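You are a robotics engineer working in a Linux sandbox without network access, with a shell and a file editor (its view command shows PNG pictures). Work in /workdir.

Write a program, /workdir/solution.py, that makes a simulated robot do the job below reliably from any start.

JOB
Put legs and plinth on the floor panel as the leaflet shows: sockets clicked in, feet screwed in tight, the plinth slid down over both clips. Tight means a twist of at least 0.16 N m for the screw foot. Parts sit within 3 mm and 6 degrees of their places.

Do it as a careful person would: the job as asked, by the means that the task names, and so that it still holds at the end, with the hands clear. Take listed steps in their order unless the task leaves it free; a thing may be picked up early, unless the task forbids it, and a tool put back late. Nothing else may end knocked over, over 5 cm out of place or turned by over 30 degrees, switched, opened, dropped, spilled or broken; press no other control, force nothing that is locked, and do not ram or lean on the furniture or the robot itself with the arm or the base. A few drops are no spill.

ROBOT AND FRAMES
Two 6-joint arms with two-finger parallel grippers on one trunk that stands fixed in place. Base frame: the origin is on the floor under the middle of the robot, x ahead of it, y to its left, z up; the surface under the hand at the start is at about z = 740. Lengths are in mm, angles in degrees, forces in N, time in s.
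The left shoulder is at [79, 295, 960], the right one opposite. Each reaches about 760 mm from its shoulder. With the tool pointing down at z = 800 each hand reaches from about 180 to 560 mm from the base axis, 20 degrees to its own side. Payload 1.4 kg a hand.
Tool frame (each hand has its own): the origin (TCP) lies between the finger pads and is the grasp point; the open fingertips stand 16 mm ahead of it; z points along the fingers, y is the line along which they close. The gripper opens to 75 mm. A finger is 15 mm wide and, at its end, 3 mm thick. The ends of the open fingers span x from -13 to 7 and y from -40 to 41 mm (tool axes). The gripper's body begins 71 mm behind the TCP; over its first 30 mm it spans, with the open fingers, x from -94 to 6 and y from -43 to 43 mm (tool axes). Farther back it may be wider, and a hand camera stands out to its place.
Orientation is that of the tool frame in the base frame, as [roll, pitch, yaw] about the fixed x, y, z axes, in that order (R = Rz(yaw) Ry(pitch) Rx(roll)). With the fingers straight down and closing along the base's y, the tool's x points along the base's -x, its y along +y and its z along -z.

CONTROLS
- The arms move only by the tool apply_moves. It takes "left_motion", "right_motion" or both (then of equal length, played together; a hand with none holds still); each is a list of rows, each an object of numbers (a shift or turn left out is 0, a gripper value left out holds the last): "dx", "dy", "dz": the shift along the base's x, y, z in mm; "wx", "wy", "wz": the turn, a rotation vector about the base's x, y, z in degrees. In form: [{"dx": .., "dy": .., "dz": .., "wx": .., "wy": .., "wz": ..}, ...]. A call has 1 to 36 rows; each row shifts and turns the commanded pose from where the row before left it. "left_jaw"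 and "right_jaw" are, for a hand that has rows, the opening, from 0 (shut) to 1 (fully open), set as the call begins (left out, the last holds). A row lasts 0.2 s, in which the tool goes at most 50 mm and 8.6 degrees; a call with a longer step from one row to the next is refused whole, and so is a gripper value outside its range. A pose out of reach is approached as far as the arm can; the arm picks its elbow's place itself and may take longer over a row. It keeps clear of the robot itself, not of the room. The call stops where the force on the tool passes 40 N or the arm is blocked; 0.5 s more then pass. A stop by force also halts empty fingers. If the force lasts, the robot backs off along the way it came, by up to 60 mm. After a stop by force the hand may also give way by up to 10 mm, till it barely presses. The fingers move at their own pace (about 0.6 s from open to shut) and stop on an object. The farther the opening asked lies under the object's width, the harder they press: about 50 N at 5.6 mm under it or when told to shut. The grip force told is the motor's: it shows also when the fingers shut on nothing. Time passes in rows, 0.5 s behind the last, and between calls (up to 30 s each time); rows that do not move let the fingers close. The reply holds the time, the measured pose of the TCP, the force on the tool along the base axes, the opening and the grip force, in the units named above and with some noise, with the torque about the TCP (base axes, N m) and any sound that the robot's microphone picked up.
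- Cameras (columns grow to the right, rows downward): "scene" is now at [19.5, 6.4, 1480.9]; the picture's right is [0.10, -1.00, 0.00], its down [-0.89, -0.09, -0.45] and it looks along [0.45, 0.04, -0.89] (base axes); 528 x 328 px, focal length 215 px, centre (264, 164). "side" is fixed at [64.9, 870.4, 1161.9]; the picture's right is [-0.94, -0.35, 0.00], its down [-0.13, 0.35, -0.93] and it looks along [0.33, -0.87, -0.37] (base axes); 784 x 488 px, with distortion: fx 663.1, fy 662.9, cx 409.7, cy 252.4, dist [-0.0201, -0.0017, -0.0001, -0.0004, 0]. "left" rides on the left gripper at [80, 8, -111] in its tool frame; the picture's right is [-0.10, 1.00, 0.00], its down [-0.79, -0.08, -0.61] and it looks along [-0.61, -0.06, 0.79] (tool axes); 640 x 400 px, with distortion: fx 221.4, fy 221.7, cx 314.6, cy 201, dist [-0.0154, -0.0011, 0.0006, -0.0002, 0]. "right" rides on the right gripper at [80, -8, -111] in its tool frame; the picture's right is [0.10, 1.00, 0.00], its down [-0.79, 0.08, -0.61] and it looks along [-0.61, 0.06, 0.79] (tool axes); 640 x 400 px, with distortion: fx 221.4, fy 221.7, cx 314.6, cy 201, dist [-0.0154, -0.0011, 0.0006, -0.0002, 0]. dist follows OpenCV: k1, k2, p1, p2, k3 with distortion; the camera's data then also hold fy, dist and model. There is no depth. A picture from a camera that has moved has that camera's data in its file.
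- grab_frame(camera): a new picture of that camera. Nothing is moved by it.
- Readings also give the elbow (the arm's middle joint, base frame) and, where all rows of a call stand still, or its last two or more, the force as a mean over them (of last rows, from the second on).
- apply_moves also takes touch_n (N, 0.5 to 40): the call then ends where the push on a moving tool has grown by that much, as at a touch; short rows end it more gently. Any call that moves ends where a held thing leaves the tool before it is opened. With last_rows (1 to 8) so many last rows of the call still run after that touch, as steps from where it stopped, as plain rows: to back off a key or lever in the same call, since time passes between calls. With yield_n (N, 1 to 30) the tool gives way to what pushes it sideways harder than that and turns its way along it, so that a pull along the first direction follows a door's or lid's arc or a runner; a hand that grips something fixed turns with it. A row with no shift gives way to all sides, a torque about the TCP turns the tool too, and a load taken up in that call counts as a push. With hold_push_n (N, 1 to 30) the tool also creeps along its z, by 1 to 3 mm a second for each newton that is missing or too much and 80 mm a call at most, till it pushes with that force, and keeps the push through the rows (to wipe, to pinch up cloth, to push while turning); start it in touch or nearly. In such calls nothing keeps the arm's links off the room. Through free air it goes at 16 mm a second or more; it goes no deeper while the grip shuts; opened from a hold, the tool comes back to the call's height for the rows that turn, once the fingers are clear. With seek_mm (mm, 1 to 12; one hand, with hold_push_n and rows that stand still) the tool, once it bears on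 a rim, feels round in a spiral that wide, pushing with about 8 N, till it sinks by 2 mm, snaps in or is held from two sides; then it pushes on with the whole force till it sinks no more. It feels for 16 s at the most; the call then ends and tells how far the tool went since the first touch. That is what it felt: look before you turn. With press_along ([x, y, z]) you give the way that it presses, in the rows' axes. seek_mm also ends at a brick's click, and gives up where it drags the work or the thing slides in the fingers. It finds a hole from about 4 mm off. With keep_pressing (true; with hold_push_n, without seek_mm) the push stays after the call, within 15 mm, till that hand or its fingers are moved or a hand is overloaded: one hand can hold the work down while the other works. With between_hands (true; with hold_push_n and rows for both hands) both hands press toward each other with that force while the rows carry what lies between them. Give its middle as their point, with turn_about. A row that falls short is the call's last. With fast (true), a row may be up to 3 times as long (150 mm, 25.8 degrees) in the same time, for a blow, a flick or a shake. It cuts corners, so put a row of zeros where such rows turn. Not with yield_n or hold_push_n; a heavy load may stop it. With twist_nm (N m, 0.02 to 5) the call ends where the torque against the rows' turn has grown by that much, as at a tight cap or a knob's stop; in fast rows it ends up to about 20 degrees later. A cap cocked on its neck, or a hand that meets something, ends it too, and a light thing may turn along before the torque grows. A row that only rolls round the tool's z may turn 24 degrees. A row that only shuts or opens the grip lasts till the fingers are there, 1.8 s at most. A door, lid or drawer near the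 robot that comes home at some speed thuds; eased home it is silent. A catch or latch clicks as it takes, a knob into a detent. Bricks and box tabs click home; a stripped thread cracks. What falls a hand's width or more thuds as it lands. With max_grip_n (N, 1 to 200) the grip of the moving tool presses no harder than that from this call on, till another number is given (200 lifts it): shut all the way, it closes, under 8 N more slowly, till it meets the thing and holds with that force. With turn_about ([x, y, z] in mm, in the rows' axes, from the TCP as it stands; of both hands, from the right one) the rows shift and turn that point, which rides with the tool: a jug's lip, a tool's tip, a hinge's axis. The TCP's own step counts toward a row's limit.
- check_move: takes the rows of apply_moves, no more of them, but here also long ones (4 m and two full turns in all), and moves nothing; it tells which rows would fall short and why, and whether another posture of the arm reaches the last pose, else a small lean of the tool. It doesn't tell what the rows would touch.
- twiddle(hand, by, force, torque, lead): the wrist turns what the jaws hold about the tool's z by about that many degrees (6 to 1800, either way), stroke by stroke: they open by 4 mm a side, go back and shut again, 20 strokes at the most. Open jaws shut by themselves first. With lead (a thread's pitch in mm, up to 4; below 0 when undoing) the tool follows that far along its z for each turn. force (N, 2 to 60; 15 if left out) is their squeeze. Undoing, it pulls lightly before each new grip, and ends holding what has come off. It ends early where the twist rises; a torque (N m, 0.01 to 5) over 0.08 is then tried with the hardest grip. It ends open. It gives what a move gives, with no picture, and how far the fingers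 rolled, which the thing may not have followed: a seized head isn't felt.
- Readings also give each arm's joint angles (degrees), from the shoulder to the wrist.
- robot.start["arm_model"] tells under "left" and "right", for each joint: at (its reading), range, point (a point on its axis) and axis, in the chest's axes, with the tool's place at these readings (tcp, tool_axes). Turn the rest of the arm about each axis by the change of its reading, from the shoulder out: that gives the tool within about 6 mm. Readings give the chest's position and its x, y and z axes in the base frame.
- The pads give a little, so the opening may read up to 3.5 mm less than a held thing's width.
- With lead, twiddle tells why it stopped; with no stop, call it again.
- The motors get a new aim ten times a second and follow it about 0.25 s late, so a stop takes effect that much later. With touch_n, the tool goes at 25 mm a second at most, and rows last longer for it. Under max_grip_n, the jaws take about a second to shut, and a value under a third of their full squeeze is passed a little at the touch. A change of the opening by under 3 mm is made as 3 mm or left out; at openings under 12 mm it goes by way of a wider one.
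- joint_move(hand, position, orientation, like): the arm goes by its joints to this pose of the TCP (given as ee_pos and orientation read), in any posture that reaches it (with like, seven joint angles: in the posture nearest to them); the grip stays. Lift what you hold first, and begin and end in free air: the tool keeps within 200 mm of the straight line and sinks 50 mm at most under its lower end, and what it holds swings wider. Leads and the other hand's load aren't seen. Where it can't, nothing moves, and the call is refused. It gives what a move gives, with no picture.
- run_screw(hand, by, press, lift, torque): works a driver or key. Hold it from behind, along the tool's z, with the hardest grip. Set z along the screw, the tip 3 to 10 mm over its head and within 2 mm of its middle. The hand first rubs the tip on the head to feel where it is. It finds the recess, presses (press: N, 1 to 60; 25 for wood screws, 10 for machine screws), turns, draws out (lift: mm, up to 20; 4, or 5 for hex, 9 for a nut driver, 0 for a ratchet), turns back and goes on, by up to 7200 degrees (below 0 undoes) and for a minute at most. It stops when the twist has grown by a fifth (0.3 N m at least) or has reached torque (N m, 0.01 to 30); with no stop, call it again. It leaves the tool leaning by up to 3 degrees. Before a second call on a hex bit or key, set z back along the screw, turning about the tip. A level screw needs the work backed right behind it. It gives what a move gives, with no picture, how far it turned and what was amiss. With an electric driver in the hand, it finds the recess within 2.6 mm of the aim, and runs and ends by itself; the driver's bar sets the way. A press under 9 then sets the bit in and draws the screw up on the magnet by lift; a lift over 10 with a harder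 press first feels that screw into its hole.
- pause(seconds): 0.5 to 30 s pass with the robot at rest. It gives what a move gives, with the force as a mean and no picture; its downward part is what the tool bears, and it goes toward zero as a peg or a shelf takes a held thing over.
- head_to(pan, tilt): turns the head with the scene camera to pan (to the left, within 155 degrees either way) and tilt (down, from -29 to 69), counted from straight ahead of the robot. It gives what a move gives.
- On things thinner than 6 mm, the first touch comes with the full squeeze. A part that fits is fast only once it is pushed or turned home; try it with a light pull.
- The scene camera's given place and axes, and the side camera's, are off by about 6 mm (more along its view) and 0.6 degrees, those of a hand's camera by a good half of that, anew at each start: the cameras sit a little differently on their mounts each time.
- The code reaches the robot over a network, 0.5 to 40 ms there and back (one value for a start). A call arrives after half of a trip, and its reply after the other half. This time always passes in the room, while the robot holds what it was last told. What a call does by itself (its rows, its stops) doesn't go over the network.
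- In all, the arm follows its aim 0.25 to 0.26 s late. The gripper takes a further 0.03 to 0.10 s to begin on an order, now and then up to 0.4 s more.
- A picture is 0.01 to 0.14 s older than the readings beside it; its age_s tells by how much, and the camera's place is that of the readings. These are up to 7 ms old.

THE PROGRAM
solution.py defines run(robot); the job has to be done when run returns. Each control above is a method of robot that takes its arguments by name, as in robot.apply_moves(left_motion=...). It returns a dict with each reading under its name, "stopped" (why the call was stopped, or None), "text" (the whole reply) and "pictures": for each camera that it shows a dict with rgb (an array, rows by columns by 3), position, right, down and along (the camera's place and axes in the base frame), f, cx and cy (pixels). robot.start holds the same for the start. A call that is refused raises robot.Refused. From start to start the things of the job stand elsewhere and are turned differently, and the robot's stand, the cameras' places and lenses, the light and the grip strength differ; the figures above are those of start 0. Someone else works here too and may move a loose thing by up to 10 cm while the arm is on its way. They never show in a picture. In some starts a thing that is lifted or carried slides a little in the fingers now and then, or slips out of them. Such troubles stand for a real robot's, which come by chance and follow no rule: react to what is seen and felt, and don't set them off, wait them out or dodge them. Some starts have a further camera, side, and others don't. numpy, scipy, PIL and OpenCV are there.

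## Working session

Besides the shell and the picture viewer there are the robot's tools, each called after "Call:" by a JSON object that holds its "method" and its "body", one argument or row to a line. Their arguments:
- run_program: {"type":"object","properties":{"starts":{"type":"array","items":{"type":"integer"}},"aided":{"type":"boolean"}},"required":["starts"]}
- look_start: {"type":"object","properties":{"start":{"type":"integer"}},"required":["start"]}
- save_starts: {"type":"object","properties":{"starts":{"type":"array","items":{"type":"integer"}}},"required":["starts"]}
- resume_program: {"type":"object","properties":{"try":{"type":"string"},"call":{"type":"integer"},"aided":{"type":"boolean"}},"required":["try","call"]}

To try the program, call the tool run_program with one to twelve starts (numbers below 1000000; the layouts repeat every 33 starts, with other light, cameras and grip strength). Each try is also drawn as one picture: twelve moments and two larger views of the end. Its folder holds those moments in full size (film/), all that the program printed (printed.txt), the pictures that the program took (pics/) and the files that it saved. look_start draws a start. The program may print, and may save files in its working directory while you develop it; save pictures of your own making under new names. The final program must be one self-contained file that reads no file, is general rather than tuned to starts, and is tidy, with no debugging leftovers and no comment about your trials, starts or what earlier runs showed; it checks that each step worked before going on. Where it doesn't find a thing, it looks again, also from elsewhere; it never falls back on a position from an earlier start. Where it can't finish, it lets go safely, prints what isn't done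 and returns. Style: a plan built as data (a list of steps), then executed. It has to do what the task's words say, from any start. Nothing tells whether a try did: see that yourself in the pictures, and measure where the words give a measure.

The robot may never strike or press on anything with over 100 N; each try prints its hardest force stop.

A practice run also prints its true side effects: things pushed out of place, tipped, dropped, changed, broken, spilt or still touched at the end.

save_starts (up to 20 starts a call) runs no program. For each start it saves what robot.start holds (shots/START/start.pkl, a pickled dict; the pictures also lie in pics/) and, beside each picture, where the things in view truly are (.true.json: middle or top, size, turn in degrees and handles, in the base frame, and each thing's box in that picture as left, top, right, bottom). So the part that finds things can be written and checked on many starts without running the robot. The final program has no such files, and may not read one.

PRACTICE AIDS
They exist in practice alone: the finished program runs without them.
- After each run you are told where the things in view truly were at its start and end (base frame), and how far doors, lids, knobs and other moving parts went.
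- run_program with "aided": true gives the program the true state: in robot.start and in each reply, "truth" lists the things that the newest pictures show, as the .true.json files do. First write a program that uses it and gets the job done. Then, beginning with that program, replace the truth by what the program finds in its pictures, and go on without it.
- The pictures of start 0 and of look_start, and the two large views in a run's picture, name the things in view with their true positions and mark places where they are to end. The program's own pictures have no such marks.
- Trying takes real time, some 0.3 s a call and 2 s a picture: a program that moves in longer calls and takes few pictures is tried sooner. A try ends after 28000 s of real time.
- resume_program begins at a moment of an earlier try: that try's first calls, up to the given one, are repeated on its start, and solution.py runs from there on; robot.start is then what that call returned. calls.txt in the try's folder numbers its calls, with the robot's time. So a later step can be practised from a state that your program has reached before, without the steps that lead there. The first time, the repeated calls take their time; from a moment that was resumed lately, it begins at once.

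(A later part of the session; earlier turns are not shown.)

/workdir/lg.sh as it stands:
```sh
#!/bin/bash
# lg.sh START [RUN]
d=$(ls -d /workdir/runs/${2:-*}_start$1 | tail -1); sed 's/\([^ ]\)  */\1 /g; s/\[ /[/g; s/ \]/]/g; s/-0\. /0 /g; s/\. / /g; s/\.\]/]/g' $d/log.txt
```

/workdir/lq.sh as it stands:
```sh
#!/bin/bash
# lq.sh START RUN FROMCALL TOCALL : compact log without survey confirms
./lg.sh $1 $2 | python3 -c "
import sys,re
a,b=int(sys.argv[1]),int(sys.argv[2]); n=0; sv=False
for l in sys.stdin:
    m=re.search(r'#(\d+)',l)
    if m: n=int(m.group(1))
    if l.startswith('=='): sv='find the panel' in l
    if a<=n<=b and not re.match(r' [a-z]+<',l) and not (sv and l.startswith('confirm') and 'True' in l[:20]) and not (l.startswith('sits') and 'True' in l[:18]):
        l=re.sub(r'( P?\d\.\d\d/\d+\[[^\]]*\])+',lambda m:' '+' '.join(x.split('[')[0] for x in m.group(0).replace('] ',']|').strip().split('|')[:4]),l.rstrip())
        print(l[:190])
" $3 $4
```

View /workdir/runs/053_start28/film.png

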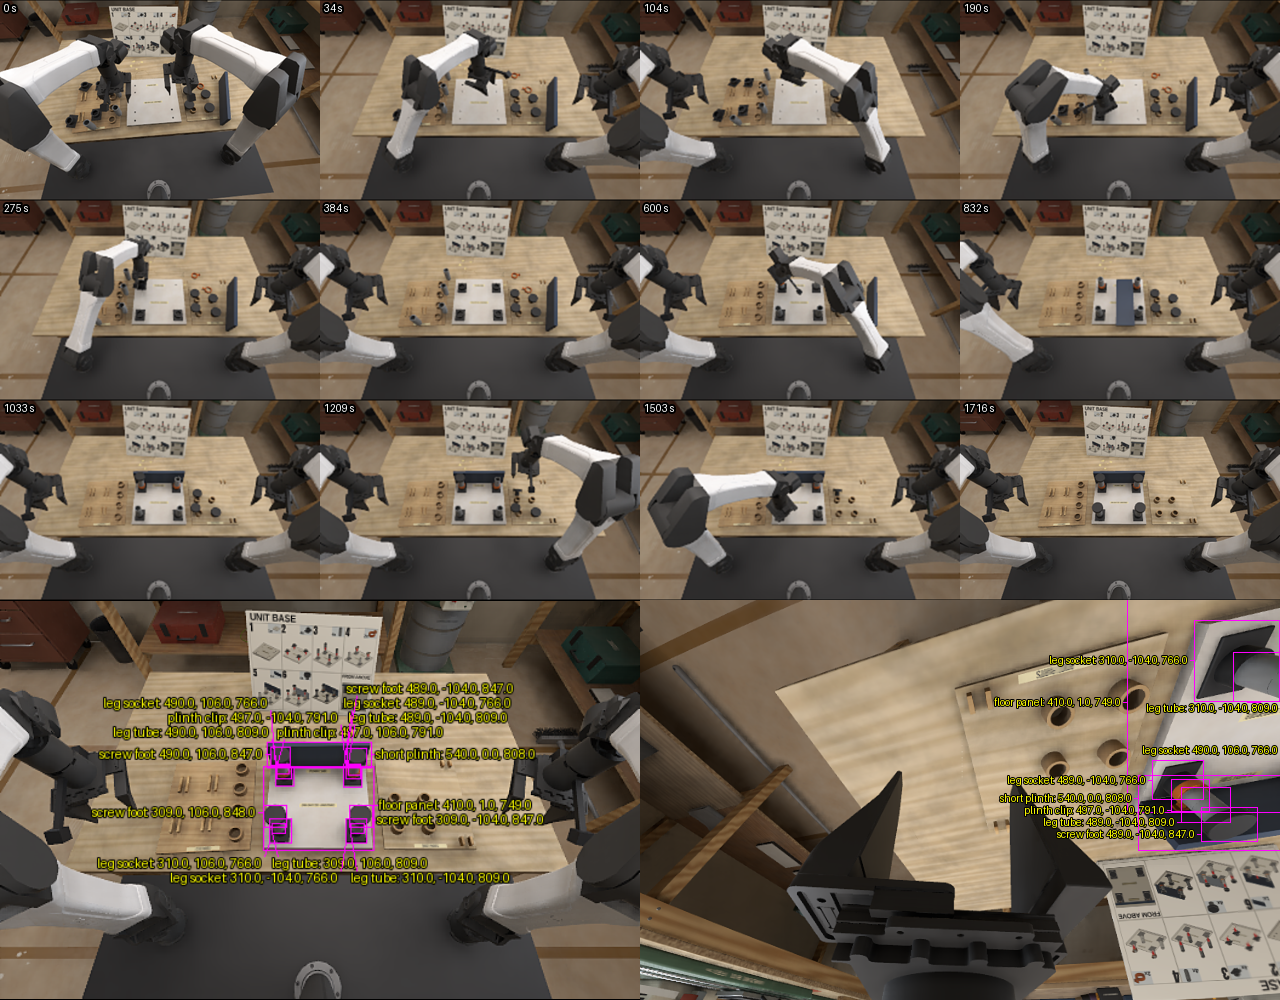

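```bash
cd /workdir; ./lq.sh 28 053 377 532 | sed 's/  */ /g' | cut -c1-210; grep -n "plinth" runs/053_start28/log.txt | sed -n '/sits/p' | cut -c1-200
```

```text
 sits #377 True clip 2 0.51/100 0.55/92 0.58/49 0.55/51 TRUE d[4 4 0] y89 t0
== put in the plinth #377 t=703.9 real=1097
hang_plinth( the plinth ) #377
 plan_move #377 None
 plan_move #377 Move(18.9 right w16 at goal [0 -25 -0] <[404 0.5 758] y-0 t0> rest)
 choose_part #377 plinth<[367.6 -404.7 748] y-15 t0> Move(18.9 right w16 at goal [0 -25 -0] <[404 0.5 758] y-0 t0> rest)
 confirm #379 True plinth<[370.7 -405.1 748.8] y-15 t1> 0.79/178 0.77/157 0.75/177 0.80/150 TRUE d[6 3 -0] y165 t0
 take #385 o15.7 e[1.3 -0.3 -0.5 0.1 0.2 0.2] tool [-3 -25 -15] (6s)
 lift_off #387 0.72/94 TRUE d[7 6 -1] y165 t0
 plan_move #387 Move(17.0 right w16 at goal [-2 -25 0] <[404 0.5 758] y-0 t0> rest)
 set_down( <[404 0.5 758] y-0 t0> ) #387
 confirm #398 True plinth<[402.5 -9.4 759.1] y-0 t2> 0.85/180 0.85/160 0.83/180 0.86/157 TRUE d[5 4 1] y180 t0
 plan_move #398 Move(9.1 left w16 at goal [-31 -31 -86] <[532.5 3.9 758] y-90 t0> last)
 confirm #401 True plinth<[403.1 -14.5 760.1] y-0 t5> 0.85/133 0.73/175 0.76/152 0.76/126 TRUE d[5 1 2] y180 t0
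 take #407 o15.7 e[0 1.7 -1 0.6 0.1 0.1] tool [-4 -40 1] (8s)
 !! #408 stopped in row 7 (left hand): the held thing left the tool; the commanded pose is now the measured one None
SETBACK the left arm was stopped: stopped in row 7 (left hand): the held thing left the tool; the commanded pose is now the measured one
== find the panel and the parts #408 t=755.7 real=1170
free_hands( ) #408
confirm #454 False plinth<[415.9 -20.9 806.1] y0 t7> 0.12/1695 0.12/1643 0.12/1727 0.12/1617 TRUE d[20 21 85] y180 t90
survey #454 panel <[411.7 4.9 758] y-90 t0> missing []
 foot<[346.2 -198.5 747.5] y36 t3>
 foot<[441 -204.8 748] y82 t2>
 foot<[320.4 -305.6 748.1] y48 t2>
 foot<[408 -305.2 749.2] y-159 t2>
 plinth<[395.9 21.3 766.1] y-0 t90> (85s)
== put in the plinth #454 t=837.1 real=1260
hang_plinth( the plinth ) #454
 plan_move #454 None
 plan_move #454 None
 plan_scoop #454 Scoop(21.3 right swing 30 edge [0 -9 100] [0 -12 0])
 choose_part #454 plinth<[395.9 21.3 766.1] y-0 t90> Scoop(21.3 right swing 30 edge [0 -9 100] [0 -12 0])
 confirm #457 True plinth<[395.9 23.4 767.3] y-0 t90> 0.76/90 0.50/143 0.78/90 0.53/142 TRUE d[3 6 1] y180 t90
 scoop_up( plinth<[395.9 23.4 767.3] y-0 t90> Scoop(21.3 right swing 30 edge [0 -9 100] [0 -12 0]) ) #457
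 lift_off #473 0.10/44 0.16/35 0.54/27 0.31/27 TRUE d[7 6 2] y180 t63 (7s)
 plan_move #473 Move(17.6 right w16 at goal [-1 -11 0] <[401.7 1.3 758] y0 t0> rest)
 set_down( <[401.7 1.3 758] y0 t0> ) #473
 confirm #485 True plinth<[399.3 -3 760.2] y0 t1> 0.88/185 0.82/174 0.84/188 0.85/166 TRUE d[5 5 2] y180 t0
 plan_move #485 Move(8.9 left w16 at goal [-27 -27 -87] <[530.2 5 758] y-90 t0> last)
 confirm #488 True plinth<[398.7 7.8 758.5] y-180 t3> 0.68/139 0.71/181 0.75/159 0.77/173 TRUE d[3 11 1] y180 t0
 plan_move #488 Move(11.1 right w16 at goal [35 -35 85] <[530.2 5 758] y-90 t0> last)
 confirm #491 True plinth<[399 14.1 758.1] y-180 t0> 0.75/126 0.66/150 0.74/145 0.74/160 TRUE d[4 15 0] y180 t0
 take #497 o15.7 e[-0.1 -1.3 -2.1 -0.1 0.1 0] tool [0 -45 0] (7s)
 lift_off #499 0.70/49 TRUE d[4 13 0] y-180 t1
 plan_move #499 Move(5.0 right w16 at goal [35 -35 85] <[530.2 5 758] y-90 t0> last)
 sight #503 0.60/160 0.32/167 0.30/169 P0.65/751 e[7.7 -8.8 34.9 -0.5 1.7 -0.5] F[3.2 0.8 -3.4]
 sight #508 0.34/164 0.35/167 0.33/165 P0.66/753 e[13.4 -2.7 24 -0.4 0 -0.3] F[1.4 0.6 -2.8]
 work_down #514 True e[-8.5 -1.8 -1.5 -0.3 1.5 -0.3] F[0.6 -1.2 -2.3] (23s)
 sight #517 0.34/133 0.31/122 0.26/113 P0.67/716 e[1 4 -1.6 0.2 0.5 0.6] F[1 -0.7 -2.7]
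 sight #520 0.37/132 0.31/117 0.28/114 P0.67/715 e[1.3 3.6 -1.8 0.1 0.2 0.7] F[1.3 0.2 -1.1]
 sight #523 0.38/128 0.33/114 0.29/113 P0.67/714 e[0.9 3.3 -1.7 0.2 -0.3 1] F[1.8 0.9 -2] (6s)
 sight #526 0.39/135 0.33/120 0.30/119 P0.66/715 e[0.9 0.2 -1.9 0.2 -0.4 1] F[0.8 1.2 -1.3] (8s)
 sits #532 True the plinth P0.67/714 0.76/166 TRUE d[-7 5 2] y-89 t0
== put in foot 1 #532 t=987.4 real=1583
put_in( foot 1 ) #532
 plan_move #532 Move(8.0 left w54 at goal [-8 -34 -24] <[491.8 110.7 838] y50 t0> last)
 plan_move #532 Move(7.3 right w54 at goal [11 -34 34] <[491.8 110.7 838] y110 t0> last)
 plan_move #532 Move(7.9 right w54 at goal [14 -33 43] <[491.8 110.7 838] y150 t0> last)
 plan_move #532 Move(7.1 right w54 at goal [15 -33 48] <[491.8 110.7 838] y-130 t0> last)
 choose_part #532 foot<[408 -305.2 749.2] y-159 t2> Move(7.1 right w54 at goal [15 -33 48] <[491.8 110.7 838] y-130 t0> last)
271: sits #532 True the plinth P0.67/714[0 0 1 0 0 0] 0.76/166[1 1 -2 0 0 0] TRUE d[-7.  5.  2.] y-89 t0
322:sits #660 True the plinth 0.71/896[1 0 0 0 -1 1] TRUE d[-7.  5.  0.] y-89 t0
423:sits #868 True the plinth 0.70/841[1 0 0 0 -1 1] TRUE d[-7.  6.  0.] y-89 t0
```

```bash
cd /workdir; cat src/55_finding.py
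```

```text
# ---------------------------------------------------------------- finding loose parts


def soft(value, width):
    return np.clip(0.5 + value / width, 0, 1)


def panel_white(views, panel):
    points = carry(panel, box(range(-120, 121, 20), range(-120, 121, 20), (0,)))
    values = [sample(v.image, v.project(points))[v.inside(v.project(points)) & ~v.hidden(points)] for v in views]
    return np.median(np.concatenate(values), axis=0)


def colour_maps(view):
    """How much each pixel has each kind's colour (0 to 255), and where the hand isn't in the way."""
    if not hasattr(view, "maps"):
        red, green, blue = np.moveaxis(np.log((view.image + 8) / (view.arm.white + 8)), 2, 0)
        blueness = cv2.GaussianBlur(blue - red, (0, 0), 1.0)
        neutral = soft(blueness + 0.17 - 0.06 * np.minimum(green + 0.8, 0), 0.12) * soft(0.3 - blueness, 0.15)
        free = np.ones(green.shape, np.float32)
        shape, tool = view.covers[0]
        for solid in shape.solids:
            cv2.fillConvexPoly(free, cv2.convexHull(view.project(carry(tool, solid)).round().astype(np.int32)), 0)
        maps = {
            "dark": neutral * soft(-0.85 - green, 0.3),
            "grey": neutral * soft(3 * blueness.clip(0) - green - 0.33, 0.15) * (0.5 + 0.5 * soft(green + 1.2, 0.3)),
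            "white": soft(0.16 - np.abs(blueness), 0.1) * soft(green + 0.45, 0.2),
            "blue": soft(blueness - 0.1, 0.12) * soft(-0.4 - green, 0.2),
            "orange": soft(red - green - 0.45, 0.15) * soft(-blueness - 0.7, 0.25),
            "free": cv2.erode(free, np.ones((7, 7), np.uint8), borderValue=0),
        }
        view.maps = {name: (255 * values).astype(np.uint8) for name, values in maps.items()}
    return view.maps


def colour_at(view, colour, points):
    """The colour's value at points, and the weight that each value deserves."""
    maps, pixels = colour_maps(view), view.project(points)
    return sample(maps[colour], pixels) / 255, sample(maps["free"], pixels) / 255 * view.inside(pixels)


def seek_panel(slots, panel, views):
    """The panel's pose, with the parts in these slots, after it has been moved by a hand's width or two."""
    border, outward = PANEL_OUTLINE
    cues = [("white", border - 8 * outward, 1), ("white", border + 14 * outward, -1)]
    cues += [(slot.kind.colour, carry(slot.poses(pose())[0], (slot.kind.shape.points[::40] + slot.kind.middle) / 2), 0.2)
             for slot in slots]

    def score(places):
        return sum(weight * np.multiply(*colour_at(view, colour, carry(places, points))).mean(1)
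                   for view in views for colour, points, weight in cues)

    rough = scatter_search(score, panel, doubt((55, 55, 0.1, 0.1, 0.1, 25)), 1500, 5, 1)[0]
    return see_panel(panel_with(slots), rough, views, [])


def colour_peaks(colour, views, leaflet):
    """Spots over the table that have the colour from all sides, the strongest first."""
    axes = np.arange(180, leaflet[0, 3] + 20, 7), np.arange(-640, 660, 7), np.arange(TABLE_Z + 7, 850, 14)
    points = np.stack(np.meshgrid(*axes, indexing="ij"), -1)
    total, weight = np.zeros(points.shape[:3]), np.full(points.shape[:3], 0.15)
    for view in views:
        value, free = colour_at(view, colour, points)
        sight = points - view.camera[:3, 3]
        free *= (300 / np.linalg.norm(sight, axis=-1)) ** 2
        misled = view.hidden((points + 3 * sight)[value > 0.2], [(LEAFLET, leaflet), (BASE_PLATE, pose())])
        free[value > 0.2] *= np.where(misled, 0.1, 1)
        total, weight = total + value * free, weight + free
    filled = ndimage.gaussian_filter((total / weight) ** 3, (1.3, 1.3, 0.5))
    column = filled.max(2)
    peaks = np.argwhere((column == ndimage.maximum_filter(column, 7)) & (column > 0.1))
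    peaks = sorted(map(tuple, peaks), key=lambda peak: -column[peak])
    return [points[peak][filled[peak].argmax()] for peak in peaks]


def best_views(kind, views, point, others=()):
    """The nearest views that show what lies about a point."""
    reach, count = (90, 9) if kind is PLINTHS else (18, 5)
    around = point + prism(reach, -8, 8, 5)
    merits = [np.mean(colour_at(view, "free", around)[1] * ~view.hidden(around, others)) ** 1.5
              / np.linalg.norm(view.camera[:3, 3] - point) for view in views]
    return [views[k] for k in np.argsort(merits)[::-1][:count] if merits[k] > 0]


def contour_score(kind, places, views, band):
    """For many poses: how well the kind's colour lies just inside the outline and not outside."""
    shape = kind.shape
    points, first, second = (a[::3] for a in (shape.points, shape.first, shape.second))
    total, weight = np.zeros(len(places)), np.full(len(places), 3.0)
    for view in views:
        eyes = carry(inverse(places), [view.camera[:3, 3]])[:, 0]
        facing = [eyes @ normals.T > (points * normals).sum(1) for normals in (first, second)]
        which, edge = np.nonzero(facing[0] ^ facing[1])
        outward = unit(np.cross(points[edge] - eyes[which], shape.tangents[::3][edge]))
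        outward *= band * np.sign((outward * (first + second)[edge]).sum(1))[:, None]
        pairs = carry(places[which], np.stack([points[edge] - 0.7 * outward, points[edge] + outward], 1))
        values, free = colour_at(view, kind.colour, pairs)
        free = free.min(1) * shape.lengths[::3][edge]
        total += np.bincount(which, free * (values[:, 0] - 0.6 * values[:, 1]), len(places))
        weight += np.bincount(which, 0.8 * free + 0.2 * shape.lengths[::3][edge], len(places))
    return total / weight


def colour_evidence(kind, views, place):
    return 0.35 * contour_score(kind, place[None], views, 2.5)[0]


def locate_part(kind, guess, views, covariance, others, tries):
    return locate(kind.shape, guess, views, covariance, others, tries, functools.partial(colour_evidence, kind, views))


def lowest(kind, places):
    return carry(places, kind.shape.corners)[..., 2].min(-1)


def resting_poses(kind, spot, count):
    """Random poses in which a part of the kind could rest about a spot."""
    random = np.random.default_rng(0)
    shares, least, greatest = np.array(kind.rests, float).T
    rest = random.choice(len(shares), count, p=shares / shares.sum())
    spin = random.choice((0, 180), count) if kind is PLINTHS else random.uniform(0, 360, count)
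    angles = np.c_[random.uniform(0, 360, count), random.uniform(least[rest], greatest[rest]), spin]
    places = np.tile(np.eye(4), (count, 1, 1))
    places[:, :3, :3] = Rotation.from_euler("ZXZ", angles, True).as_matrix()
    reach = np.ptp(kind.shape.corners, axis=0) / 5
    places[:, :3, 3] = spot - places[:, :3, :3] @ kind.middle
    places[:, :3, 3] += (places[:, :3, :3] @ random.normal(0, reach, (count, 3))[..., None])[..., 0]
    places[:, 2, 3] += random.choice((TABLE_Z, TRAY_Z, TRAY_Z, PANEL_Z), count) - lowest(kind, places)
    return places


def rail_evidence(place, views, others):
    """Above zero if the plinth's dark rails show where this pose has them, below if blue board does."""
    rails = box((-115, -95, 95, 115), (-7,), (27, 36, 45))
    total, weight = 0.0, 2.0
    for view in views:
        frontal = unit(view.camera[:3, 3] - carry(place, rails)) @ -place[:3, 1]
        (on, free), (beside, also_free) = (colour_at(view, "blue", carry(place, points)) for points in
                                           (rails, rails * (0.62, 0, 1)))
        trust = np.maximum(frontal - 0.15, 0) * free * also_free * beside * ~view.hidden(carry(place, rails), others)
        total, weight = total + trust @ (beside - on - 0.25), weight + trust.sum()
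    return total / weight


def tab_evidence(place, views, others):
    """Above zero if a clip's tab shows where this pose has it, below if something else does."""
    tab = np.r_[box((-8, -4, 0, 4, 8), (TAB_END - 1.5,), (3, 7, 11)), box((-1.5, 1.5), (25, 28, 31), (7,))]
    total = 0.0
    for view in views:
        points = carry(place, tab)
        value, free = colour_at(view, "orange", points)
        eye = carry(inverse(place), view.camera[:3, 3])
        apart = ~CLIP_RING.hides(2 * tab - eye, eye, 1.5) & ~view.hidden(points, others)
        total += (free * apart) @ (value - 0.4)
    return total / len(tab) / math.sqrt(len(views))


def bore_evidence(place, views, others):
    """Above zero if a tube's dark bore shows where this pose has it, below if its closed end does."""
    bore, rim = carry(place, ring(6, TUBE_LENGTH, 6)), carry(place, ring(14.4, TUBE_LENGTH, 12))
    total, weight = 0.0, 0.3
    for view in views:
        frontal = unit(view.camera[:3, 3] - bore.mean(0)) @ place[:3, 2]
        if frontal > 0.35 and view.inside(view.project(rim)).all() and not view.hidden(bore, others).any():
            inner, outer = (np.median(sample(view.image, view.project(points))[:, 1]) + 8 for points in (bore, rim))
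            total, weight = total + frontal * min(math.log(outer / inner) - 0.4, 0.4), weight + frontal
    return total / weight


def turned_alikes(kind, place, views, others):
    """Poses that differ from this one by a turn about the part's axis, which its outline hardly shows."""
    yaws = {SOCKETS: (45, 90, 135), TUBES: (-20, 20)}.get(kind, ())
    if kind is CLIPS:
        evidence = np.array([tab_evidence(place @ yawed(yaw), views, others) for yaw in range(0, 360, 8)])
        peaks = np.flatnonzero(evidence == ndimage.maximum_filter1d(evidence, 5, mode="wrap"))
        yaws = 8 * peaks[np.argsort(-evidence[peaks])[:3]]
    return [place @ yawed(yaw) for yaw in yaws]


def look_alikes(kind, place, views, others):
    """Other poses of a part that fill about the same room as this one."""
    flips = {TUBES: [((0, 0, (TUBE_LENGTH + end) / 2), (180, 0, 0)) for end in (0, HEX_LENGTH)],
             PLINTHS: [((0, BOARD / 2, 50), flip) for flip in 180 * np.eye(3)]}.get(kind, ())
    flipped = [place @ pose(centre, flip) @ inverse(pose(centre)) for centre, flip in flips]
    return flipped + turned_alikes(kind, place, views, others)


def likeliest(kind, fits, views, others, favour=0.0):
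    """The best of some fits of look-alikes, with a favour to the first."""
    usual = max(30, *(fit.seen for fit in fits))

    def merit(fit):
        value = fit.evidence(usual) + colour_evidence(kind, views, fit.place) + favour * (fit is fits[0])
        if kind is TUBES:
            value += 0.4 * bore_evidence(fit.place, views, others)
        if kind is PLINTHS:
            outward = np.sign(fit.place[1, 3]) * fit.place[1, 2]  # the way that it is likely to have fallen
            value += rail_evidence(fit.place, views, others) - 0.1 * (fit.place[2, 2] < -0.5) + 0.03 * outward
        return value + (0.5 * tab_evidence(fit.place, views, others) if kind is CLIPS else 0)

    return max(fits, key=merit)


def fit_near(kind, spot, views, others):
    """The best fit of a part of the kind about a spot, and its merit by edges and colour."""
    views = best_views(kind, views, spot, others)
    size = np.ptp(kind.shape.corners, axis=0).max()
    random = np.random.default_rng(0)
    places = resting_poses(kind, spot, 1200)
    for level, keep in enumerate((40, 20, 10, 6)):
        scores = contour_score(kind, places, views, size / 12 * 0.75 ** level + 1)
        scores -= np.clip(np.abs(lowest(kind, places) - TRAY_Z) - 11, 0, None) / 40
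        places = places[np.argsort(-scores)[:keep]]
        if scores.max() < 0.2:
            return places[0], 0.0
        if keep > 6:
            steps = random.normal(0, np.repeat([size / 16 + 1, 700 / size], 3) * 0.55 ** level, (400, 6))
            centred = places[np.arange(400) % keep] @ pose(kind.middle)
            places = np.r_[places, nudged(centred, steps) @ pose(-kind.middle)]

    def merit(fit):
        return fit.support + contour_score(kind, fit.place[None], views, 3)[0] + 0.12 * (kind is PLINTHS)

    def fitted(starts, reaches):
        return [fit_edges(kind.shape, start, views, (8, 12), reaches, others) for start in starts]

    best = max(fitted(places, (5, 4, 3, 3)), key=merit)
    if kind is PLINTHS:
        best = max(fitted([best.place @ pose((x, 0, 0)) for x in range(-48, 49, 8)], (4, 3, 2)), key=merit)
    best = likeliest(kind, fitted([best.place, *look_alikes(kind, best.place, views, others)], (4, 3, 3)), views, others)
    best, = fitted([best.place], (3, 2, 2))
    return best.place, merit(best)


def overlap(kind, place, obstacles):
    """The share of a part's edges that would lie inside other things."""
    points = carry(place, kind.shape.points[::4])
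    return np.mean(gaps(points[:, None], obstacles) < 0.5)


def find_parts(wanted, views, panel, leaflet, known):
    """(merit, part) for loose parts apart from the known things, at most so many of each kind as wanted says."""
    known = [(LEAFLET, leaflet), *known]
    found, sure, lacking = [], list(known), dict(wanted)
    for colour in ("dark", "blue", "orange", "grey"):
        kinds = [kind for kind in wanted if kind.colour == colour]
        spots = colour_peaks(colour, views, leaflet) if kinds else ()
        unexplained = (spot for spot in spots if gaps(spot[None, None], sure)[0] > 3)
        for spot in itertools.islice(unexplained, 2 * sum(wanted[kind] for kind in kinds) + 4):
            fits = [(kind, *fit_near(kind, spot, views, [(PANEL, panel), *sure])) for kind in kinds]
            found += [(merit, Part(kind, place)) for kind, place, merit in fits]
            kind, place, merit = max(fits, key=lambda fit: fit[2])
            if merit > 1.05:
                sure.append((kind.shape, place))
                lacking[kind] -= 1
            if all(lacking[kind] <= 0 for kind in kinds):
                break
    chosen = []
    for merit, part in sorted(found, key=lambda entry: -entry[0]):
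        taken = [*known, *((other.kind.shape, other.place) for _, other in chosen)]
        needed = sum(other.kind is part.kind for _, other in chosen) < wanted[part.kind]
        if merit > 0.45 and needed and overlap(part.kind, part.place, taken) < 0.1:
            chosen.append((merit, part))
    return chosen
```

```bash
cd /workdir; cat src/65_bench.py
```

```text
# ---------------------------------------------------------------- knowing what is where

LOOKOUTS = ((470, 230, 930, 0, 25), (360, 230, 920, 0, 0), (260, 240, 930, 0, -12),
            (270, 450, 930, 10, -12), (370, 450, 920, 0, 0), (470, 430, 930, 0, 25))  # x, y, z, yaw, pitch
PARKING = (270, 430, 960, 20, 5)
RESTING_SPOTS = ((0, -10), (0, -85), (0, 55), (-85, -10), (85, -10))  # on the panel, between the legs
UNSEEN_THINGS = Shape([box((150, 900), (-700, 700), (700, 858))], spacing=900)
BUMP = Shape([box((-7, 7), (-7, 7), (-30, 0))], spacing=50)


def posture(arm, x, y, z, yaw, pitch):
    return arm.build.joints(shifted(pointing(yaw * arm.side, pitch), (x, y * arm.side, z)))


def leg_slots(kind, count=4):
    return [Slot(f"{kind.name} {k + 1}", kind, spot) for k, spot in enumerate(LEG_PLACES[:count])]


def centre_of(part):
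    return carry(part.place, part.kind.middle)


def gap_from(kind, place, obstacles):
    return gaps(carry(place, kind.shape.points[::3])[None], obstacles)[0]


class Bench:
    """The two arms, and what is known of the panel and the parts."""

    def __init__(self, robot):
        self.robot = robot
        self.arms = [Arm(robot, "left", 1), Arm(robot, "right", -1)]
        self.panel = self.leaflet = self.hold = None
        self.loose, self.bumps, self.setbacks = [], [], 0
        self.calibrated = self.surveyed = self.inspected = False
        self.plinth_slot = Slot("the plinth", PLINTHS, (0, LEG_PLACES[0][1] + TAB_END + 1.5))
        self.slots = [*leg_slots(SOCKETS), *leg_slots(TUBES), *leg_slots(CLIPS, 2), self.plinth_slot, *leg_slots(FEET)]

    def other(self, arm):
        return self.arms[arm is self.arms[0]]

    @property
    def parts(self):
        return self.loose + [slot.part for slot in self.slots if slot.part]

    def things(self, but=None):
        """Shapes and poses of the parts."""
        return [(part.kind.shape, part.place) for part in self.parts if part is not but]

    def obstacles(self, but=None, wary=False):
        """wary: things may stand where they aren't known to."""
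        obstacles = [(BASE_PLATE, pose()), *self.bumps, *self.things(but)]
        if self.panel is not None:
            obstacles += [(PANEL, self.panel), (LEAFLET, self.leaflet)]
        return obstacles + [(UNSEEN_THINGS, pose())] * wary

    def missing(self):
        counts = {kind: kind.count - sum(part.kind is kind for part in self.parts) for kind in KINDS}
        return {kind: count for kind, count in counts.items() if count}

    def entered_by(self, part):
        return [slot for slot in self.slots if slot.kind is part.kind and slot.has_entered(self.panel, part.place)]

    def over_panel(self, part, margin=0):
        return np.abs(carry(inverse(self.panel), centre_of(part))[:2]).max() < 150 + margin

    def in_the_way(self, slot):
        room = [(slot.kind.shape, slot.poses(self.panel)[0])]
        others = [part for part in self.loose if slot not in self.entered_by(part)]
        near = [part for part in others if gap_from(part.kind, part.place, room) < 14]
        return [part for part in near if not part.kind is slot.kind is PLINTHS]

    def unseat(self, slot):
        self.loose.append(slot.part)
        slot.part, slot.fast = None, False

    # -- moving empty hands

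    def go(self, arm, joints, opening=FULL_OPENING, wary=False):
        travel(arm, joints, self.obstacles(wary=wary) + body_of(self.other(arm)), opening)

    def park(self, arm, wary=False):
        goal = posture(arm, *PARKING)
        if np.abs(arm.aim - goal).max() > 2:
            self.go(arm, goal, wary=wary)

    def watch(self, arm, marks, facing, screens=()):
        """Post a hand where its camera sees marks past the screens."""
        postures = viewpoints(arm, marks, self.obstacles() + body_of(self.other(arm)), 1, facing, screens=screens)
        if not postures:
            raise Setback(f"there is no room for the {arm.name} hand's camera")
        self.go(arm, postures[0])

    def pictures(self, arm, postures):
        self.park(self.other(arm), wary=True)
        for joints in postures:
            with contextlib.suppress(Stopped):
                self.go(arm, joints, wary=True)
            yield arm.look()

    def pictures_of(self, arm, marks, count, pool):
        return self.pictures(arm, viewpoints(arm, marks, self.obstacles(wary=True), count, pool=pool, seed=self.setbacks))

    def lookout_pictures(self, arm):
        """Pictures of the table on the arm's side; after each setback, from somewhat other places."""
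        spread = np.array([25, 45, 0, 20, 4]) * bool(self.setbacks)
        lookouts = LOOKOUTS + np.random.default_rng(self.setbacks).uniform(-spread, spread, (len(LOOKOUTS), 5))
        postures = [posture(arm, *lookout) for lookout in lookouts]
        return list(self.pictures(arm, [joints for joints in postures if joint_room(joints) > 1]))

    # -- the panel

    def calibrate(self):
        """Find the panel, and by it the errors of both arms. Gives the pictures that were taken."""
        for arm in self.arms:
            self.park(arm, wary=True)
        for pan, tilt in ((0, 62), (12, 55), (-12, 68)):
            self.robot.head_to(pan=pan - 3 * self.setbacks, tilt=tilt - 2 * self.setbacks)
            view = View(self.robot.grab_frame(camera="scene")["pictures"]["scene"])
            panel = find_panel(view)
            leaflet = None if panel is None else find_leaflet(view, panel)
            if leaflet is not None:
                break
        if panel is None:
            raise Setback("the floor panel wasn't found")
        self.panel = panel
        self.leaflet = pose((panel[0, 3] + 280, panel[1, 3], TABLE_Z)) if leaflet is None else leaflet
        calibration, views = Calibration(self.arms, panel), []
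        for arm in self.arms:
            sighted = 0
            for count in (8, 13):
                if sighted < 6:
                    for view in self.pictures_of(arm, carry(calibration.panel, PANEL_MARKS), count, 0.25):
                        sighted += bool(calibration.add(view))
                        views.append(view)
            if sighted < 6:
                raise Setback(f"the {arm.name} hand's camera didn't make out the floor panel")
            views += self.lookout_pictures(arm)
        self.panel = calibration.panel
        for view in views:
            view.arm.place_camera(view)
        for arm in self.arms:
            arm.white = panel_white([view for view in views if view.arm is arm], self.panel)
        self.calibrated = True
        return views

    def move_panel(self, seen):
        panel = pose((*seen[:2, 3], PANEL_Z), (0, 0, heading(seen[:, 0])))
        for slot in self.slots:
            if slot.part:
                slot.part.place = panel @ inverse(self.panel) @ slot.part.place
        self.panel = panel

    def measure_panel(self, view, but=None):
        """The panel's pose as one picture has it: what is left of the arm's errors shifts it as it does all else there."""
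        marks = tuple(slot for slot in self.slots if slot.kind in (SOCKETS, TUBES) and slot.part not in (None, but))
        others = [(part.kind.shape, part.place) for part in self.parts if all(slot.part is not part for slot in marks)]
        seen = see_panel(panel_with(marks), self.panel, [view], others)
        if seen is None:
            raise Setback("the floor panel isn't where it was")
        self.move_panel(seen)
        return seen

    # -- the parts

    def best_fit(self, part, guesses, views, slack, alikes):
        """The best fit about the guesses; with alikes, also about what looks like that."""
        kind, others = part.kind, self.things(part)

        def best_of(fit, starts):
            rivals = [locate_part(kind, start, views, doubt(slack, start), others, 8) for start in starts]
            return likeliest(kind, [fit, *rivals], views, others, 0.2 if kind is PLINTHS else 0.03)

        fit = best_of(locate_part(kind, guesses[0], views, doubt(slack, guesses[0]), others, 30), guesses[1:])
        return best_of(fit, look_alikes(kind, fit.place, views, others)) if alikes else fit

    def confirm(self, part, views, least=0.43, spread=1.0):
        """Refine a loose part's pose by pictures. Tells whether it is there."""
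        kind, guesses, entered = part.kind, [part.place], self.entered_by(part)
        slack = (4, 4, 2.5, 1, 1, 2) if kind is PLINTHS else (4, 4, 2.5, 3, 3, 20 if kind is TUBES else 6)
        if entered:
            height = part.place[2, 3] - PANEL_Z - kind.seat
            heights = np.arange(-THREAD_LENGTH * (kind is FEET), max(height, 1), 6)
            guesses += [raised(part.place, other - height) for other in heights]
        fit = self.best_fit(part, guesses, views, spread * np.array(slack), kind is CLIPS or not entered)
        colour = np.clip(contour_score(kind, fit.place[None], views, 2.5)[0], 0, 0.5)
        there = fit.support + 0.3 * colour > least and fit.seen > 15
        if there:
            sunk = PANEL_Z - lowest(kind, fit.place)
            part.place = raised(fit.place, sunk * (0 < sunk < 6 and self.over_panel(part) and not entered))
        return there

    def sits(self, slot, views, panel, leeway, unseen=False):
        """Whether the pictures show the slot's part in its place. unseen: the answer if it is hidden in them."""
        kind, seat = slot.kind, slot.nearest(panel, slot.part.place)
        slack = (2, 2, 2, 0.7, 0.7, 0.7) if kind is PLINTHS else (2.5, 2.5, 3.5, 2, 2, 4)
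        stuck = [raised(seat, kind.entry * share) for share in (0.5, 1) if kind is TUBES]
        fit = self.best_fit(slot.part, [seat, *stuck], views, slack, kind in (TUBES, CLIPS))
        return unseen if fit.seen < 20 else fit.support > 0.33 / leeway and slot.holds(seat, fit.place, leeway)

    def check(self, slot, arm):
        """See that a part which has been let go sits as it should."""
        part = slot.part
        if slot.kind is CLIPS:
            tubes = [(TUBE, other.place) for other in self.parts if other.kind is TUBES]
            self.watch(arm, carry(slot.nearest(self.panel, part.place), CLIP_TAB.corners), UP, tubes)
        view = arm.look()
        leeway = 1 + 0.5 * (slot.kind is FEET) + slot.fast + 0.25 * slot.doubts
        if not self.sits(slot, [view], self.measure_panel(view, part), leeway, unseen=slot.fast):
            slot.doubts += 1
            self.unseat(slot)
            raise (Flaw if self.confirm(part, [view]) else Setback)(f"{slot.name} doesn't sit as it should")
        part.place = slot.nearest(self.panel, part.place)

    def look_over_panel(self):
        """Find the panel again. Gives the pictures."""
        views = [view for arm in self.arms for view in self.pictures_of(arm, carry(self.panel, PANEL_MARKS), 3, 0.25)]
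        seen = see_panel(PANEL, self.panel, views, self.things())
        if seen is None:
            seen = seek_panel(tuple(slot for slot in self.slots if slot.part), self.panel, views)
        if seen is None:
            raise Setback("the floor panel wasn't found again")
        self.move_panel(seen)
        return views

    def all_still_in(self, views):
        """Whether the uppermost parts on the panel sit as they should. Any that doesn't counts as loose again."""
        count = len(self.loose)
        for index, slot in reversed(list(enumerate(self.slots))):
            upper = [later for later in self.slots[index + 1:] if later.part and later.spot == slot.spot]
            hung = slot.kind is CLIPS and self.plinth_slot.part
            if slot.done and not upper and not self.sits(slot, views, self.panel, 6 if hung else 2, unseen=True):
                for undone in (slot, self.plinth_slot) if hung else (slot,):
                    self.unseat(undone)
        return len(self.loose) == count

    def find_dropped_in(self, views):
        """A part that has left the fingers over its place may have slid in by itself."""
        for slot in self.slots:
            begun = slot.tried and not slot.part and not any(slot in self.entered_by(part) for part in self.loose)
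            if begun and slot.kind in self.missing():
                part = Part(slot.kind, raised(slot.poses(self.panel)[0], slot.kind.entry - 4))
                if self.confirm(part, best_views(part.kind, views, centre_of(part), self.things()), 0.56):
                    self.loose.append(part)

    def find_loose(self, views):
        """Find all parts that aren't in yet; what the pictures leave in doubt is looked at from nearer."""
        self.loose = [part for part in self.loose
                      if self.confirm(part, best_views(part.kind, views, centre_of(part), self.things(part)), 0.56)]
        self.find_dropped_in(views)
        visited = []
        for least, closer in ((0.97, True), (0.85, True), (0.7, False)):
            found = find_parts(self.missing(), views, self.panel, self.leaflet, self.things())
            self.loose += [part for merit, part in found if merit > least]
            for kind, count in self.missing().items() if closer else ():
                spots = [centre_of(part) for merit, part in found if part.kind is kind and merit <= least]
                spots += colour_peaks(kind.colour, views, self.leaflet)
                fresh = (spot for spot in spots if all(np.linalg.norm(spot - other) > 60 for other in visited)
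                         and gaps(spot[None, None], [(LEAFLET, self.leaflet), *self.things()])[0] > 8)
                for spot in itertools.islice(fresh, count):
                    visited.append(spot)
                    marks = spot + ring(120 if kind is PLINTHS else 40, 0, 8)
                    views = views + list(self.pictures_of(self.arms[int(spot[1] < 0)], marks, 2, 0.04))

    def survey(self):
        if self.calibrated:
            near = self.look_over_panel()
            views = near + [view for arm in self.arms[::-1] for view in self.lookout_pictures(arm)]
        else:
            views = near = self.calibrate()
        self.find_loose(views)
        if not self.all_still_in(near):
            self.find_loose(views)
        self.surveyed = True

    def inspect(self):
        self.surveyed = self.inspected = self.all_still_in(self.look_over_panel())

    # -- planning moves

    def resting_sites(self, part):
        """Where a part can be set down: on the panel, out of the way of all that is to go on it."""
        kind = part.kind
        others = self.things(part) + [(slot.kind.shape, slot.poses(self.panel)[0]) for slot in self.slots if not slot.part]
        turns = [turn(stand) for stand in kind.stands]
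        spots = list(carry(self.panel, np.c_[RESTING_SPOTS, np.zeros(len(RESTING_SPOTS))]))
        if kind is TUBES and abs(tilt_of(part.place) - 90) < 20:
            axis = part.place[:3, 2]
            turns = [*turns[:1], turn(unit(np.cross(UP, axis)) * (90 - tilt_of(part.place))) @ part.place[:3, :3]]
        if kind is PLINTHS:
            others = self.things(part)
            if abs(tilt_of(part.place) - 90) < 8 and lowest(kind, part.place) < TABLE_Z + 5:
                spots.append(np.r_[centre_of(part)[:2], TABLE_Z])
        sites = []
        for spot, axes, yaw in itertools.product(spots, turns, range(0, 360, 30)):
            axes = turn(UP * (yaw + heading(self.panel[:, 0]))) @ axes
            place = pose(spot - axes @ kind.middle, axes)
            place = raised(place, spot[2] - lowest(kind, place))
            overhang = np.abs(carry(inverse(self.panel) @ place, kind.shape.corners)[:, :2]).max() - 150
            if gap_from(kind, place, others) > 20 and (overhang < 15 or spot[2] == TABLE_Z):
                sites.append(Site(place))
        return sites

    def plan_move(self, part, ends, regrasp=True):
        """The first hop on a part's best way to one of the ends; with regrasp, also by way of rests."""
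        grasps, hold = grasps_on(part.kind), self.hold
        chance = np.random.default_rng(self.setbacks).uniform(0, min(self.setbacks, 2), len(grasps.costs))
        grasps = Grasps(grasps.tools, grasps.widths, grasps.costs + chance)
        if hold:
            held = inverse(hold.inside) @ pose((0, 0, -2.5))  # fingers that reach too far down may touch
            grasps = Grasps(np.r_[grasps.tools, [held]], np.r_[grasps.widths, hold.width], np.r_[grasps.costs, 0])
        sites = [Site(part.place), *ends, *(self.resting_sites(part) if regrasp else ())]
        return best_move(self.arms, grasps, sites, len(ends), self.obstacles(part), hold and hold.arm) if ends else None
```

```bash
cd /workdir; cat dbg.py; ls runs/053_start28/pics | sed -n '1,3p;$p'; grep -n "grab" runs/053_start28/calls.txt | awk 'NR>0' | sed -n '1,2p'; sed -n '483,490p' runs/053_start28/calls.txt | cut -c1-150
```

```text
import sys,os,glob,pickle,json
sys.path.insert(0,'/workdir')
import dev
from dev import *
import types
sys.modules.setdefault('solution',S)
class U(pickle.Unpickler):
    def persistent_load(s,n): return None if n=='robot' else getattr(S,n)
    def find_class(s,m,n): return getattr(S,n) if hasattr(S,n) and not m.startswith('numpy') else super().find_class(m,n)
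def rundir(start,run='*'): return sorted(glob.glob(f'/workdir/runs/{run}_start{start}'))[-1].split('/')[-1]
def bench_at(run,n):
    cps=sorted(int(f.split('cp')[-1][:-4]) for f in glob.glob(f'/workdir/runs/{run}/cp*.pkl'))
    c=[k for k in cps if k<=n][-1]; return U(open(f'/workdir/runs/{run}/cp{c}.pkl','rb')).load()
def views(run,bench,lo=0,hi=10**9):
    st=pickle.load(open(f'/workdir/runs/{run}/views.pkl','rb')); N=[n for n,c in piclist(run) if c in('left','right')]
    N=N[len(N)-len(st['views']):]; V={}
    for (h,n,q,o),k in zip(st['views'],N):
        if lo<=n<=hi:
            v=View(picture(run,k,h)); v.joints,v.opening,v.arm,v.n,v.k=q,o,bench.arms[h=='right'],n,k; V[n]=v.arm.place_camera(v)
    return V
def full(v,items,others=(),scale=1.5,gamma=.7):
    im=(255*(v.image[...,::-1]/255)**gamma).clip(0,255).astype(np.uint8); im=cv2.resize(im,None,fx=scale,fy=scale,interpolation=cv2.INTER_CUBIC)
    for s,T in items:
        for p in v.project(carry(T,s.points[v.open_edges(s,T,[o for o in others if o[1] is not T])])): cv2.circle(im,tuple(np.round((p+.5)*scale-.5).astype(int)),1,(0,0,255),-1)
    return np.ascontiguousarray(im[::-1,::-1])
000_left.json
000_left.png
000_right.json
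926_right.png
4:4 8.4 s grab_frame
6:6 14.0 s grab_frame
483 908.1 s apply_moves
484 910.2 s apply_moves
485 910.2 s grab_frame
486 916.1 s apply_moves
487 921.2 s apply_moves
488 921.2 s grab_frame
489 927.0 s apply_moves
490 932.5 s apply_moves
```

```bash
cd /workdir; cat src/30_vision.py
```

```text
# ---------------------------------------------------------------- vision

VIEW_SLACK = 1.0  # px by which pictures from different postures are likely to disagree
CHANCE_SUPPORT = 0.25


def sample(image, pixels):
    """Bilinear values of an image at an array of pixel places."""
    flat = pixels.reshape(-1, 2).astype(np.float32)
    count = len(flat)
    flat = np.resize(flat, (count // 1024 + 1, 1024, 2))
    values = cv2.remap(image, flat, None, cv2.INTER_LINEAR, borderMode=cv2.BORDER_REPLICATE)
    return values.reshape(-1, *image.shape[2:])[:count].reshape(*pixels.shape[:-1], *image.shape[2:])


class View:
    """One picture with its camera, and the things that stand in the way of its view."""

    def __init__(self, picture):
        self.image = cv2.GaussianBlur(picture["rgb"].astype(np.float32), (0, 0), 0.6)
        self.focal = np.array([picture["f"], picture.get("fy", picture["f"])])
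        self.centre = np.array([picture["cx"], picture["cy"]])
        self.radial = np.array(picture.get("dist", (0, 0)))[:2]
        self.skew = np.array(picture.get("dist", (0, 0, 0, 0)))[2:4]
        left, _, right = np.linalg.svd(np.array([picture[k] for k in ("right", "down", "along")]).T)
        self.stated = pose(picture["position"], left @ right)
        self.camera = self.stated
        self.covers = []

    def project(self, points):
        local = (points - self.camera[:3, 3]) @ self.camera[:3, :3]
        flat = np.clip(local[..., :2] / np.maximum(local[..., 2:], 1.0), -3, 3)
        square = (flat ** 2).sum(-1, keepdims=True)
        bent = flat * (1 + self.radial[0] * square + self.radial[1] * square ** 2)
        bent += 2 * flat * (flat @ self.skew[::-1])[..., None] + square * self.skew[::-1]
        return bent * self.focal + self.centre

    def inside(self, pixels, border=3):
        size = np.array(self.image.shape[1::-1])
        return ((pixels > border) & (pixels < size - 1 - border)).all(-1)

    def hidden(self, points, others=()):
        hidden = np.zeros(len(points), bool)
        for shape, place in [*self.covers, *others]:
            back = inverse(place)
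            hidden |= shape.hides(carry(back, points), carry(back, self.camera[:3, 3]), 1.0)
        return hidden

    def open_edges(self, shape, place, others=()):
        """Indices of the shape's edge points that this picture should show."""
        chosen = shape.edges_from(carry(inverse(place), self.camera[:3, 3]))
        points = carry(place, shape.points[chosen])
        shown = self.inside(self.project(points))
        return chosen[shown][~self.hidden(points[shown], others)]

    def match_edges(self, shape, place, chosen, reach, shift):
        """For edge points, drawn with a shift (px): the offset to the picture's nearest edge, its strength (0 to 1),
        how the offset changes with a step of the pose and with the shift, and the points' weights."""
        points = carry(place, shape.points[chosen])
        pixels = self.project(points)
        along = self.project(points + shape.tangents[chosen] @ place[:3, :3].T) - pixels
        weights = np.minimum(1, np.linalg.norm(along, axis=1) * shape.lengths[chosen] / 3)
        along = unit(along)
        across = along[:, ::-1] * (1, -1)
        offsets = np.arange(-reach - 1, reach + 1.1, 0.5)
        grid = (pixels + shift)[:, None] + offsets[:, None] * across[:, None]
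        profile = sum(sample(self.image, grid + s * along[:, None]) for s in (-1.5, 0, 1.5)) / 3
        slope = np.linalg.norm(profile[:, 2:] - profile[:, :-2], axis=2)
        level = np.minimum(profile[:, 2:-2].mean(2), 110)
        slope, left, right, offsets = slope[:, 1:-1], slope[:, :-2], slope[:, 2:], offsets[2:-2]
        strength = slope ** 2 / (slope ** 2 + (3 + 0.06 * level) ** 2)
        strength *= (slope >= left) & (slope > right)
        best = (np.arange(len(points)), (strength * np.exp(-0.7 * (offsets / reach) ** 2)).argmax(1))
        bend = np.maximum(2 * slope[best] - left[best] - right[best], 1e-3)
        found = offsets[best[1]] + np.clip(0.25 * (right[best] - left[best]) / bend, -0.25, 0.25)
        push = np.stack([((self.project(points + axis) - pixels) * across).sum(1) for axis in np.eye(3)], 1)
        jacobian = np.c_[push, np.radians(np.cross(points - place[:3, 3], push))]
        return found, strength[best], jacobian, across, weights


@dataclass
class Fit:
    """support: the share of the edges in view that are matched; seen: how many these are."""

    place: np.ndarray
    support: float
    information: np.ndarray
    seen: float

    def evidence(self, usual):
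        """The support, where edges that are hidden, of the usual amount, count as chance matches."""
        return CHANCE_SUPPORT + (self.support - CHANCE_SUPPORT) * min(self.seen / usual, 1.3)


def doubt(slack, frame=np.eye(4), lever=(0, 0, 0)):
    """Covariance of a pose that is off by so many mm and degrees (two numbers or six) in a frame's axes.

    lever: from the point that it turns about to its origin."""
    axes = np.kron(np.eye(2), frame[:3, :3])
    axes[:3, 3:] = np.radians(np.cross(frame[:3, :3].T, lever)).T
    return axes * np.repeat(slack, 6 // len(slack)) ** 2.0 @ axes.T


def fit_edges(shape, start, views, slack=(10, 10), reaches=(6, 5, 4, 3, 2, 2), others=(), anchor=None, edges=None):
    """Move a shape till its edges lie on those in the pictures.

    slack: how far it is likely to lie from anchor or start (see doubt), or a covariance."""
    anchor = start if anchor is None else anchor
    prior = np.eye(6 + 2 * len(views)) / (VIEW_SLACK if len(views) > 1 else 0.01) ** 2
    prior[:6, :6] = np.linalg.inv(slack if np.ndim(slack) == 2 else doubt(slack))
    place, shifts = start, np.zeros((len(views), 2))
    for index, reach in enumerate(reaches):
        if index % 3 == 0:
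            shown = edges or [view.open_edges(shape, place, others) for view in views]
        matches = [view.match_edges(shape, place, some, reach, shift)
                   for view, some, shift in zip(views, shown, shifts) if len(some)]
        if not matches:
            return Fit(start, 0.0, np.zeros((6, 6)), 0.0)
        found, strength, jacobian, across, weights = (np.concatenate(m) for m in zip(*matches))
        owners = np.repeat(np.eye(len(views)), [len(some) for some in shown], axis=0)
        jacobian = np.c_[jacobian, (owners[..., None] * across[:, None]).reshape(len(found), -1)]
        step, pull = np.zeros(len(prior)), prior @ np.r_[step_to(place, anchor), -shifts.ravel()]
        for scale in (0.5, 0.3, 0.2):
            miss = (found - jacobian @ step) / (scale * reach)
            trust = weights * strength / (1 + miss ** 2) ** 1.5
            information = jacobian.T * trust @ jacobian
            step = np.linalg.solve(information + prior, jacobian.T @ (trust * found) + pull)
        place, shifts = nudged(place, step[:6]), shifts + step[6:].reshape(-1, 2)
    support = weights @ (strength * np.exp(-((found - jacobian @ step) / 0.8) ** 2)) / weights.sum()
    return Fit(place, support, information[:6, :6], weights.sum())


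def locate(shape, guess, views, covariance, others=(), tries=30, liking=lambda place: 0):
    """The best of many fits that start from all about a guess. liking: what else speaks for a pose."""
    weight = np.linalg.inv(covariance)
    edges = [view.open_edges(shape, guess, others) for view in views]
    steps = np.random.default_rng(0).multivariate_normal(np.zeros(6), covariance, tries)
    fits = [fit_edges(shape, start, views, covariance, (5, 4, 3, 2), anchor=guess, edges=edges)
            for start in [guess, *nudged(guess, steps)]]
    usual = max(fits[0].seen, 30)

    def merit(fit):
        step = step_to(guess, fit.place)
        return fit.evidence(usual) - 0.004 * step @ weight @ step + liking(fit.place)

    fits = sorted(fits, key=merit)[-3:]
    return max((fit_edges(shape, f.place, views, covariance, (3, 2, 2, 2), others, guess) for f in fits), key=merit)


def scatter_search(score, start, covariance, count=400, rounds=4, keep=5):
    """Poses about start that score best, by ever narrower random draws about the best so far."""
    random = np.random.default_rng(0)
    steps = np.zeros((1, 6))
    for level in range(rounds):
        draws = random.multivariate_normal(np.zeros(6), covariance * 0.25 ** level, count)
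        steps = np.r_[steps, steps[np.arange(count) % len(steps)] + draws]
        steps = steps[np.argsort(-score(nudged(start, steps)))[:max(keep, count // 12 // 2 ** level)]]
    return nudged(start, steps[:keep])
```

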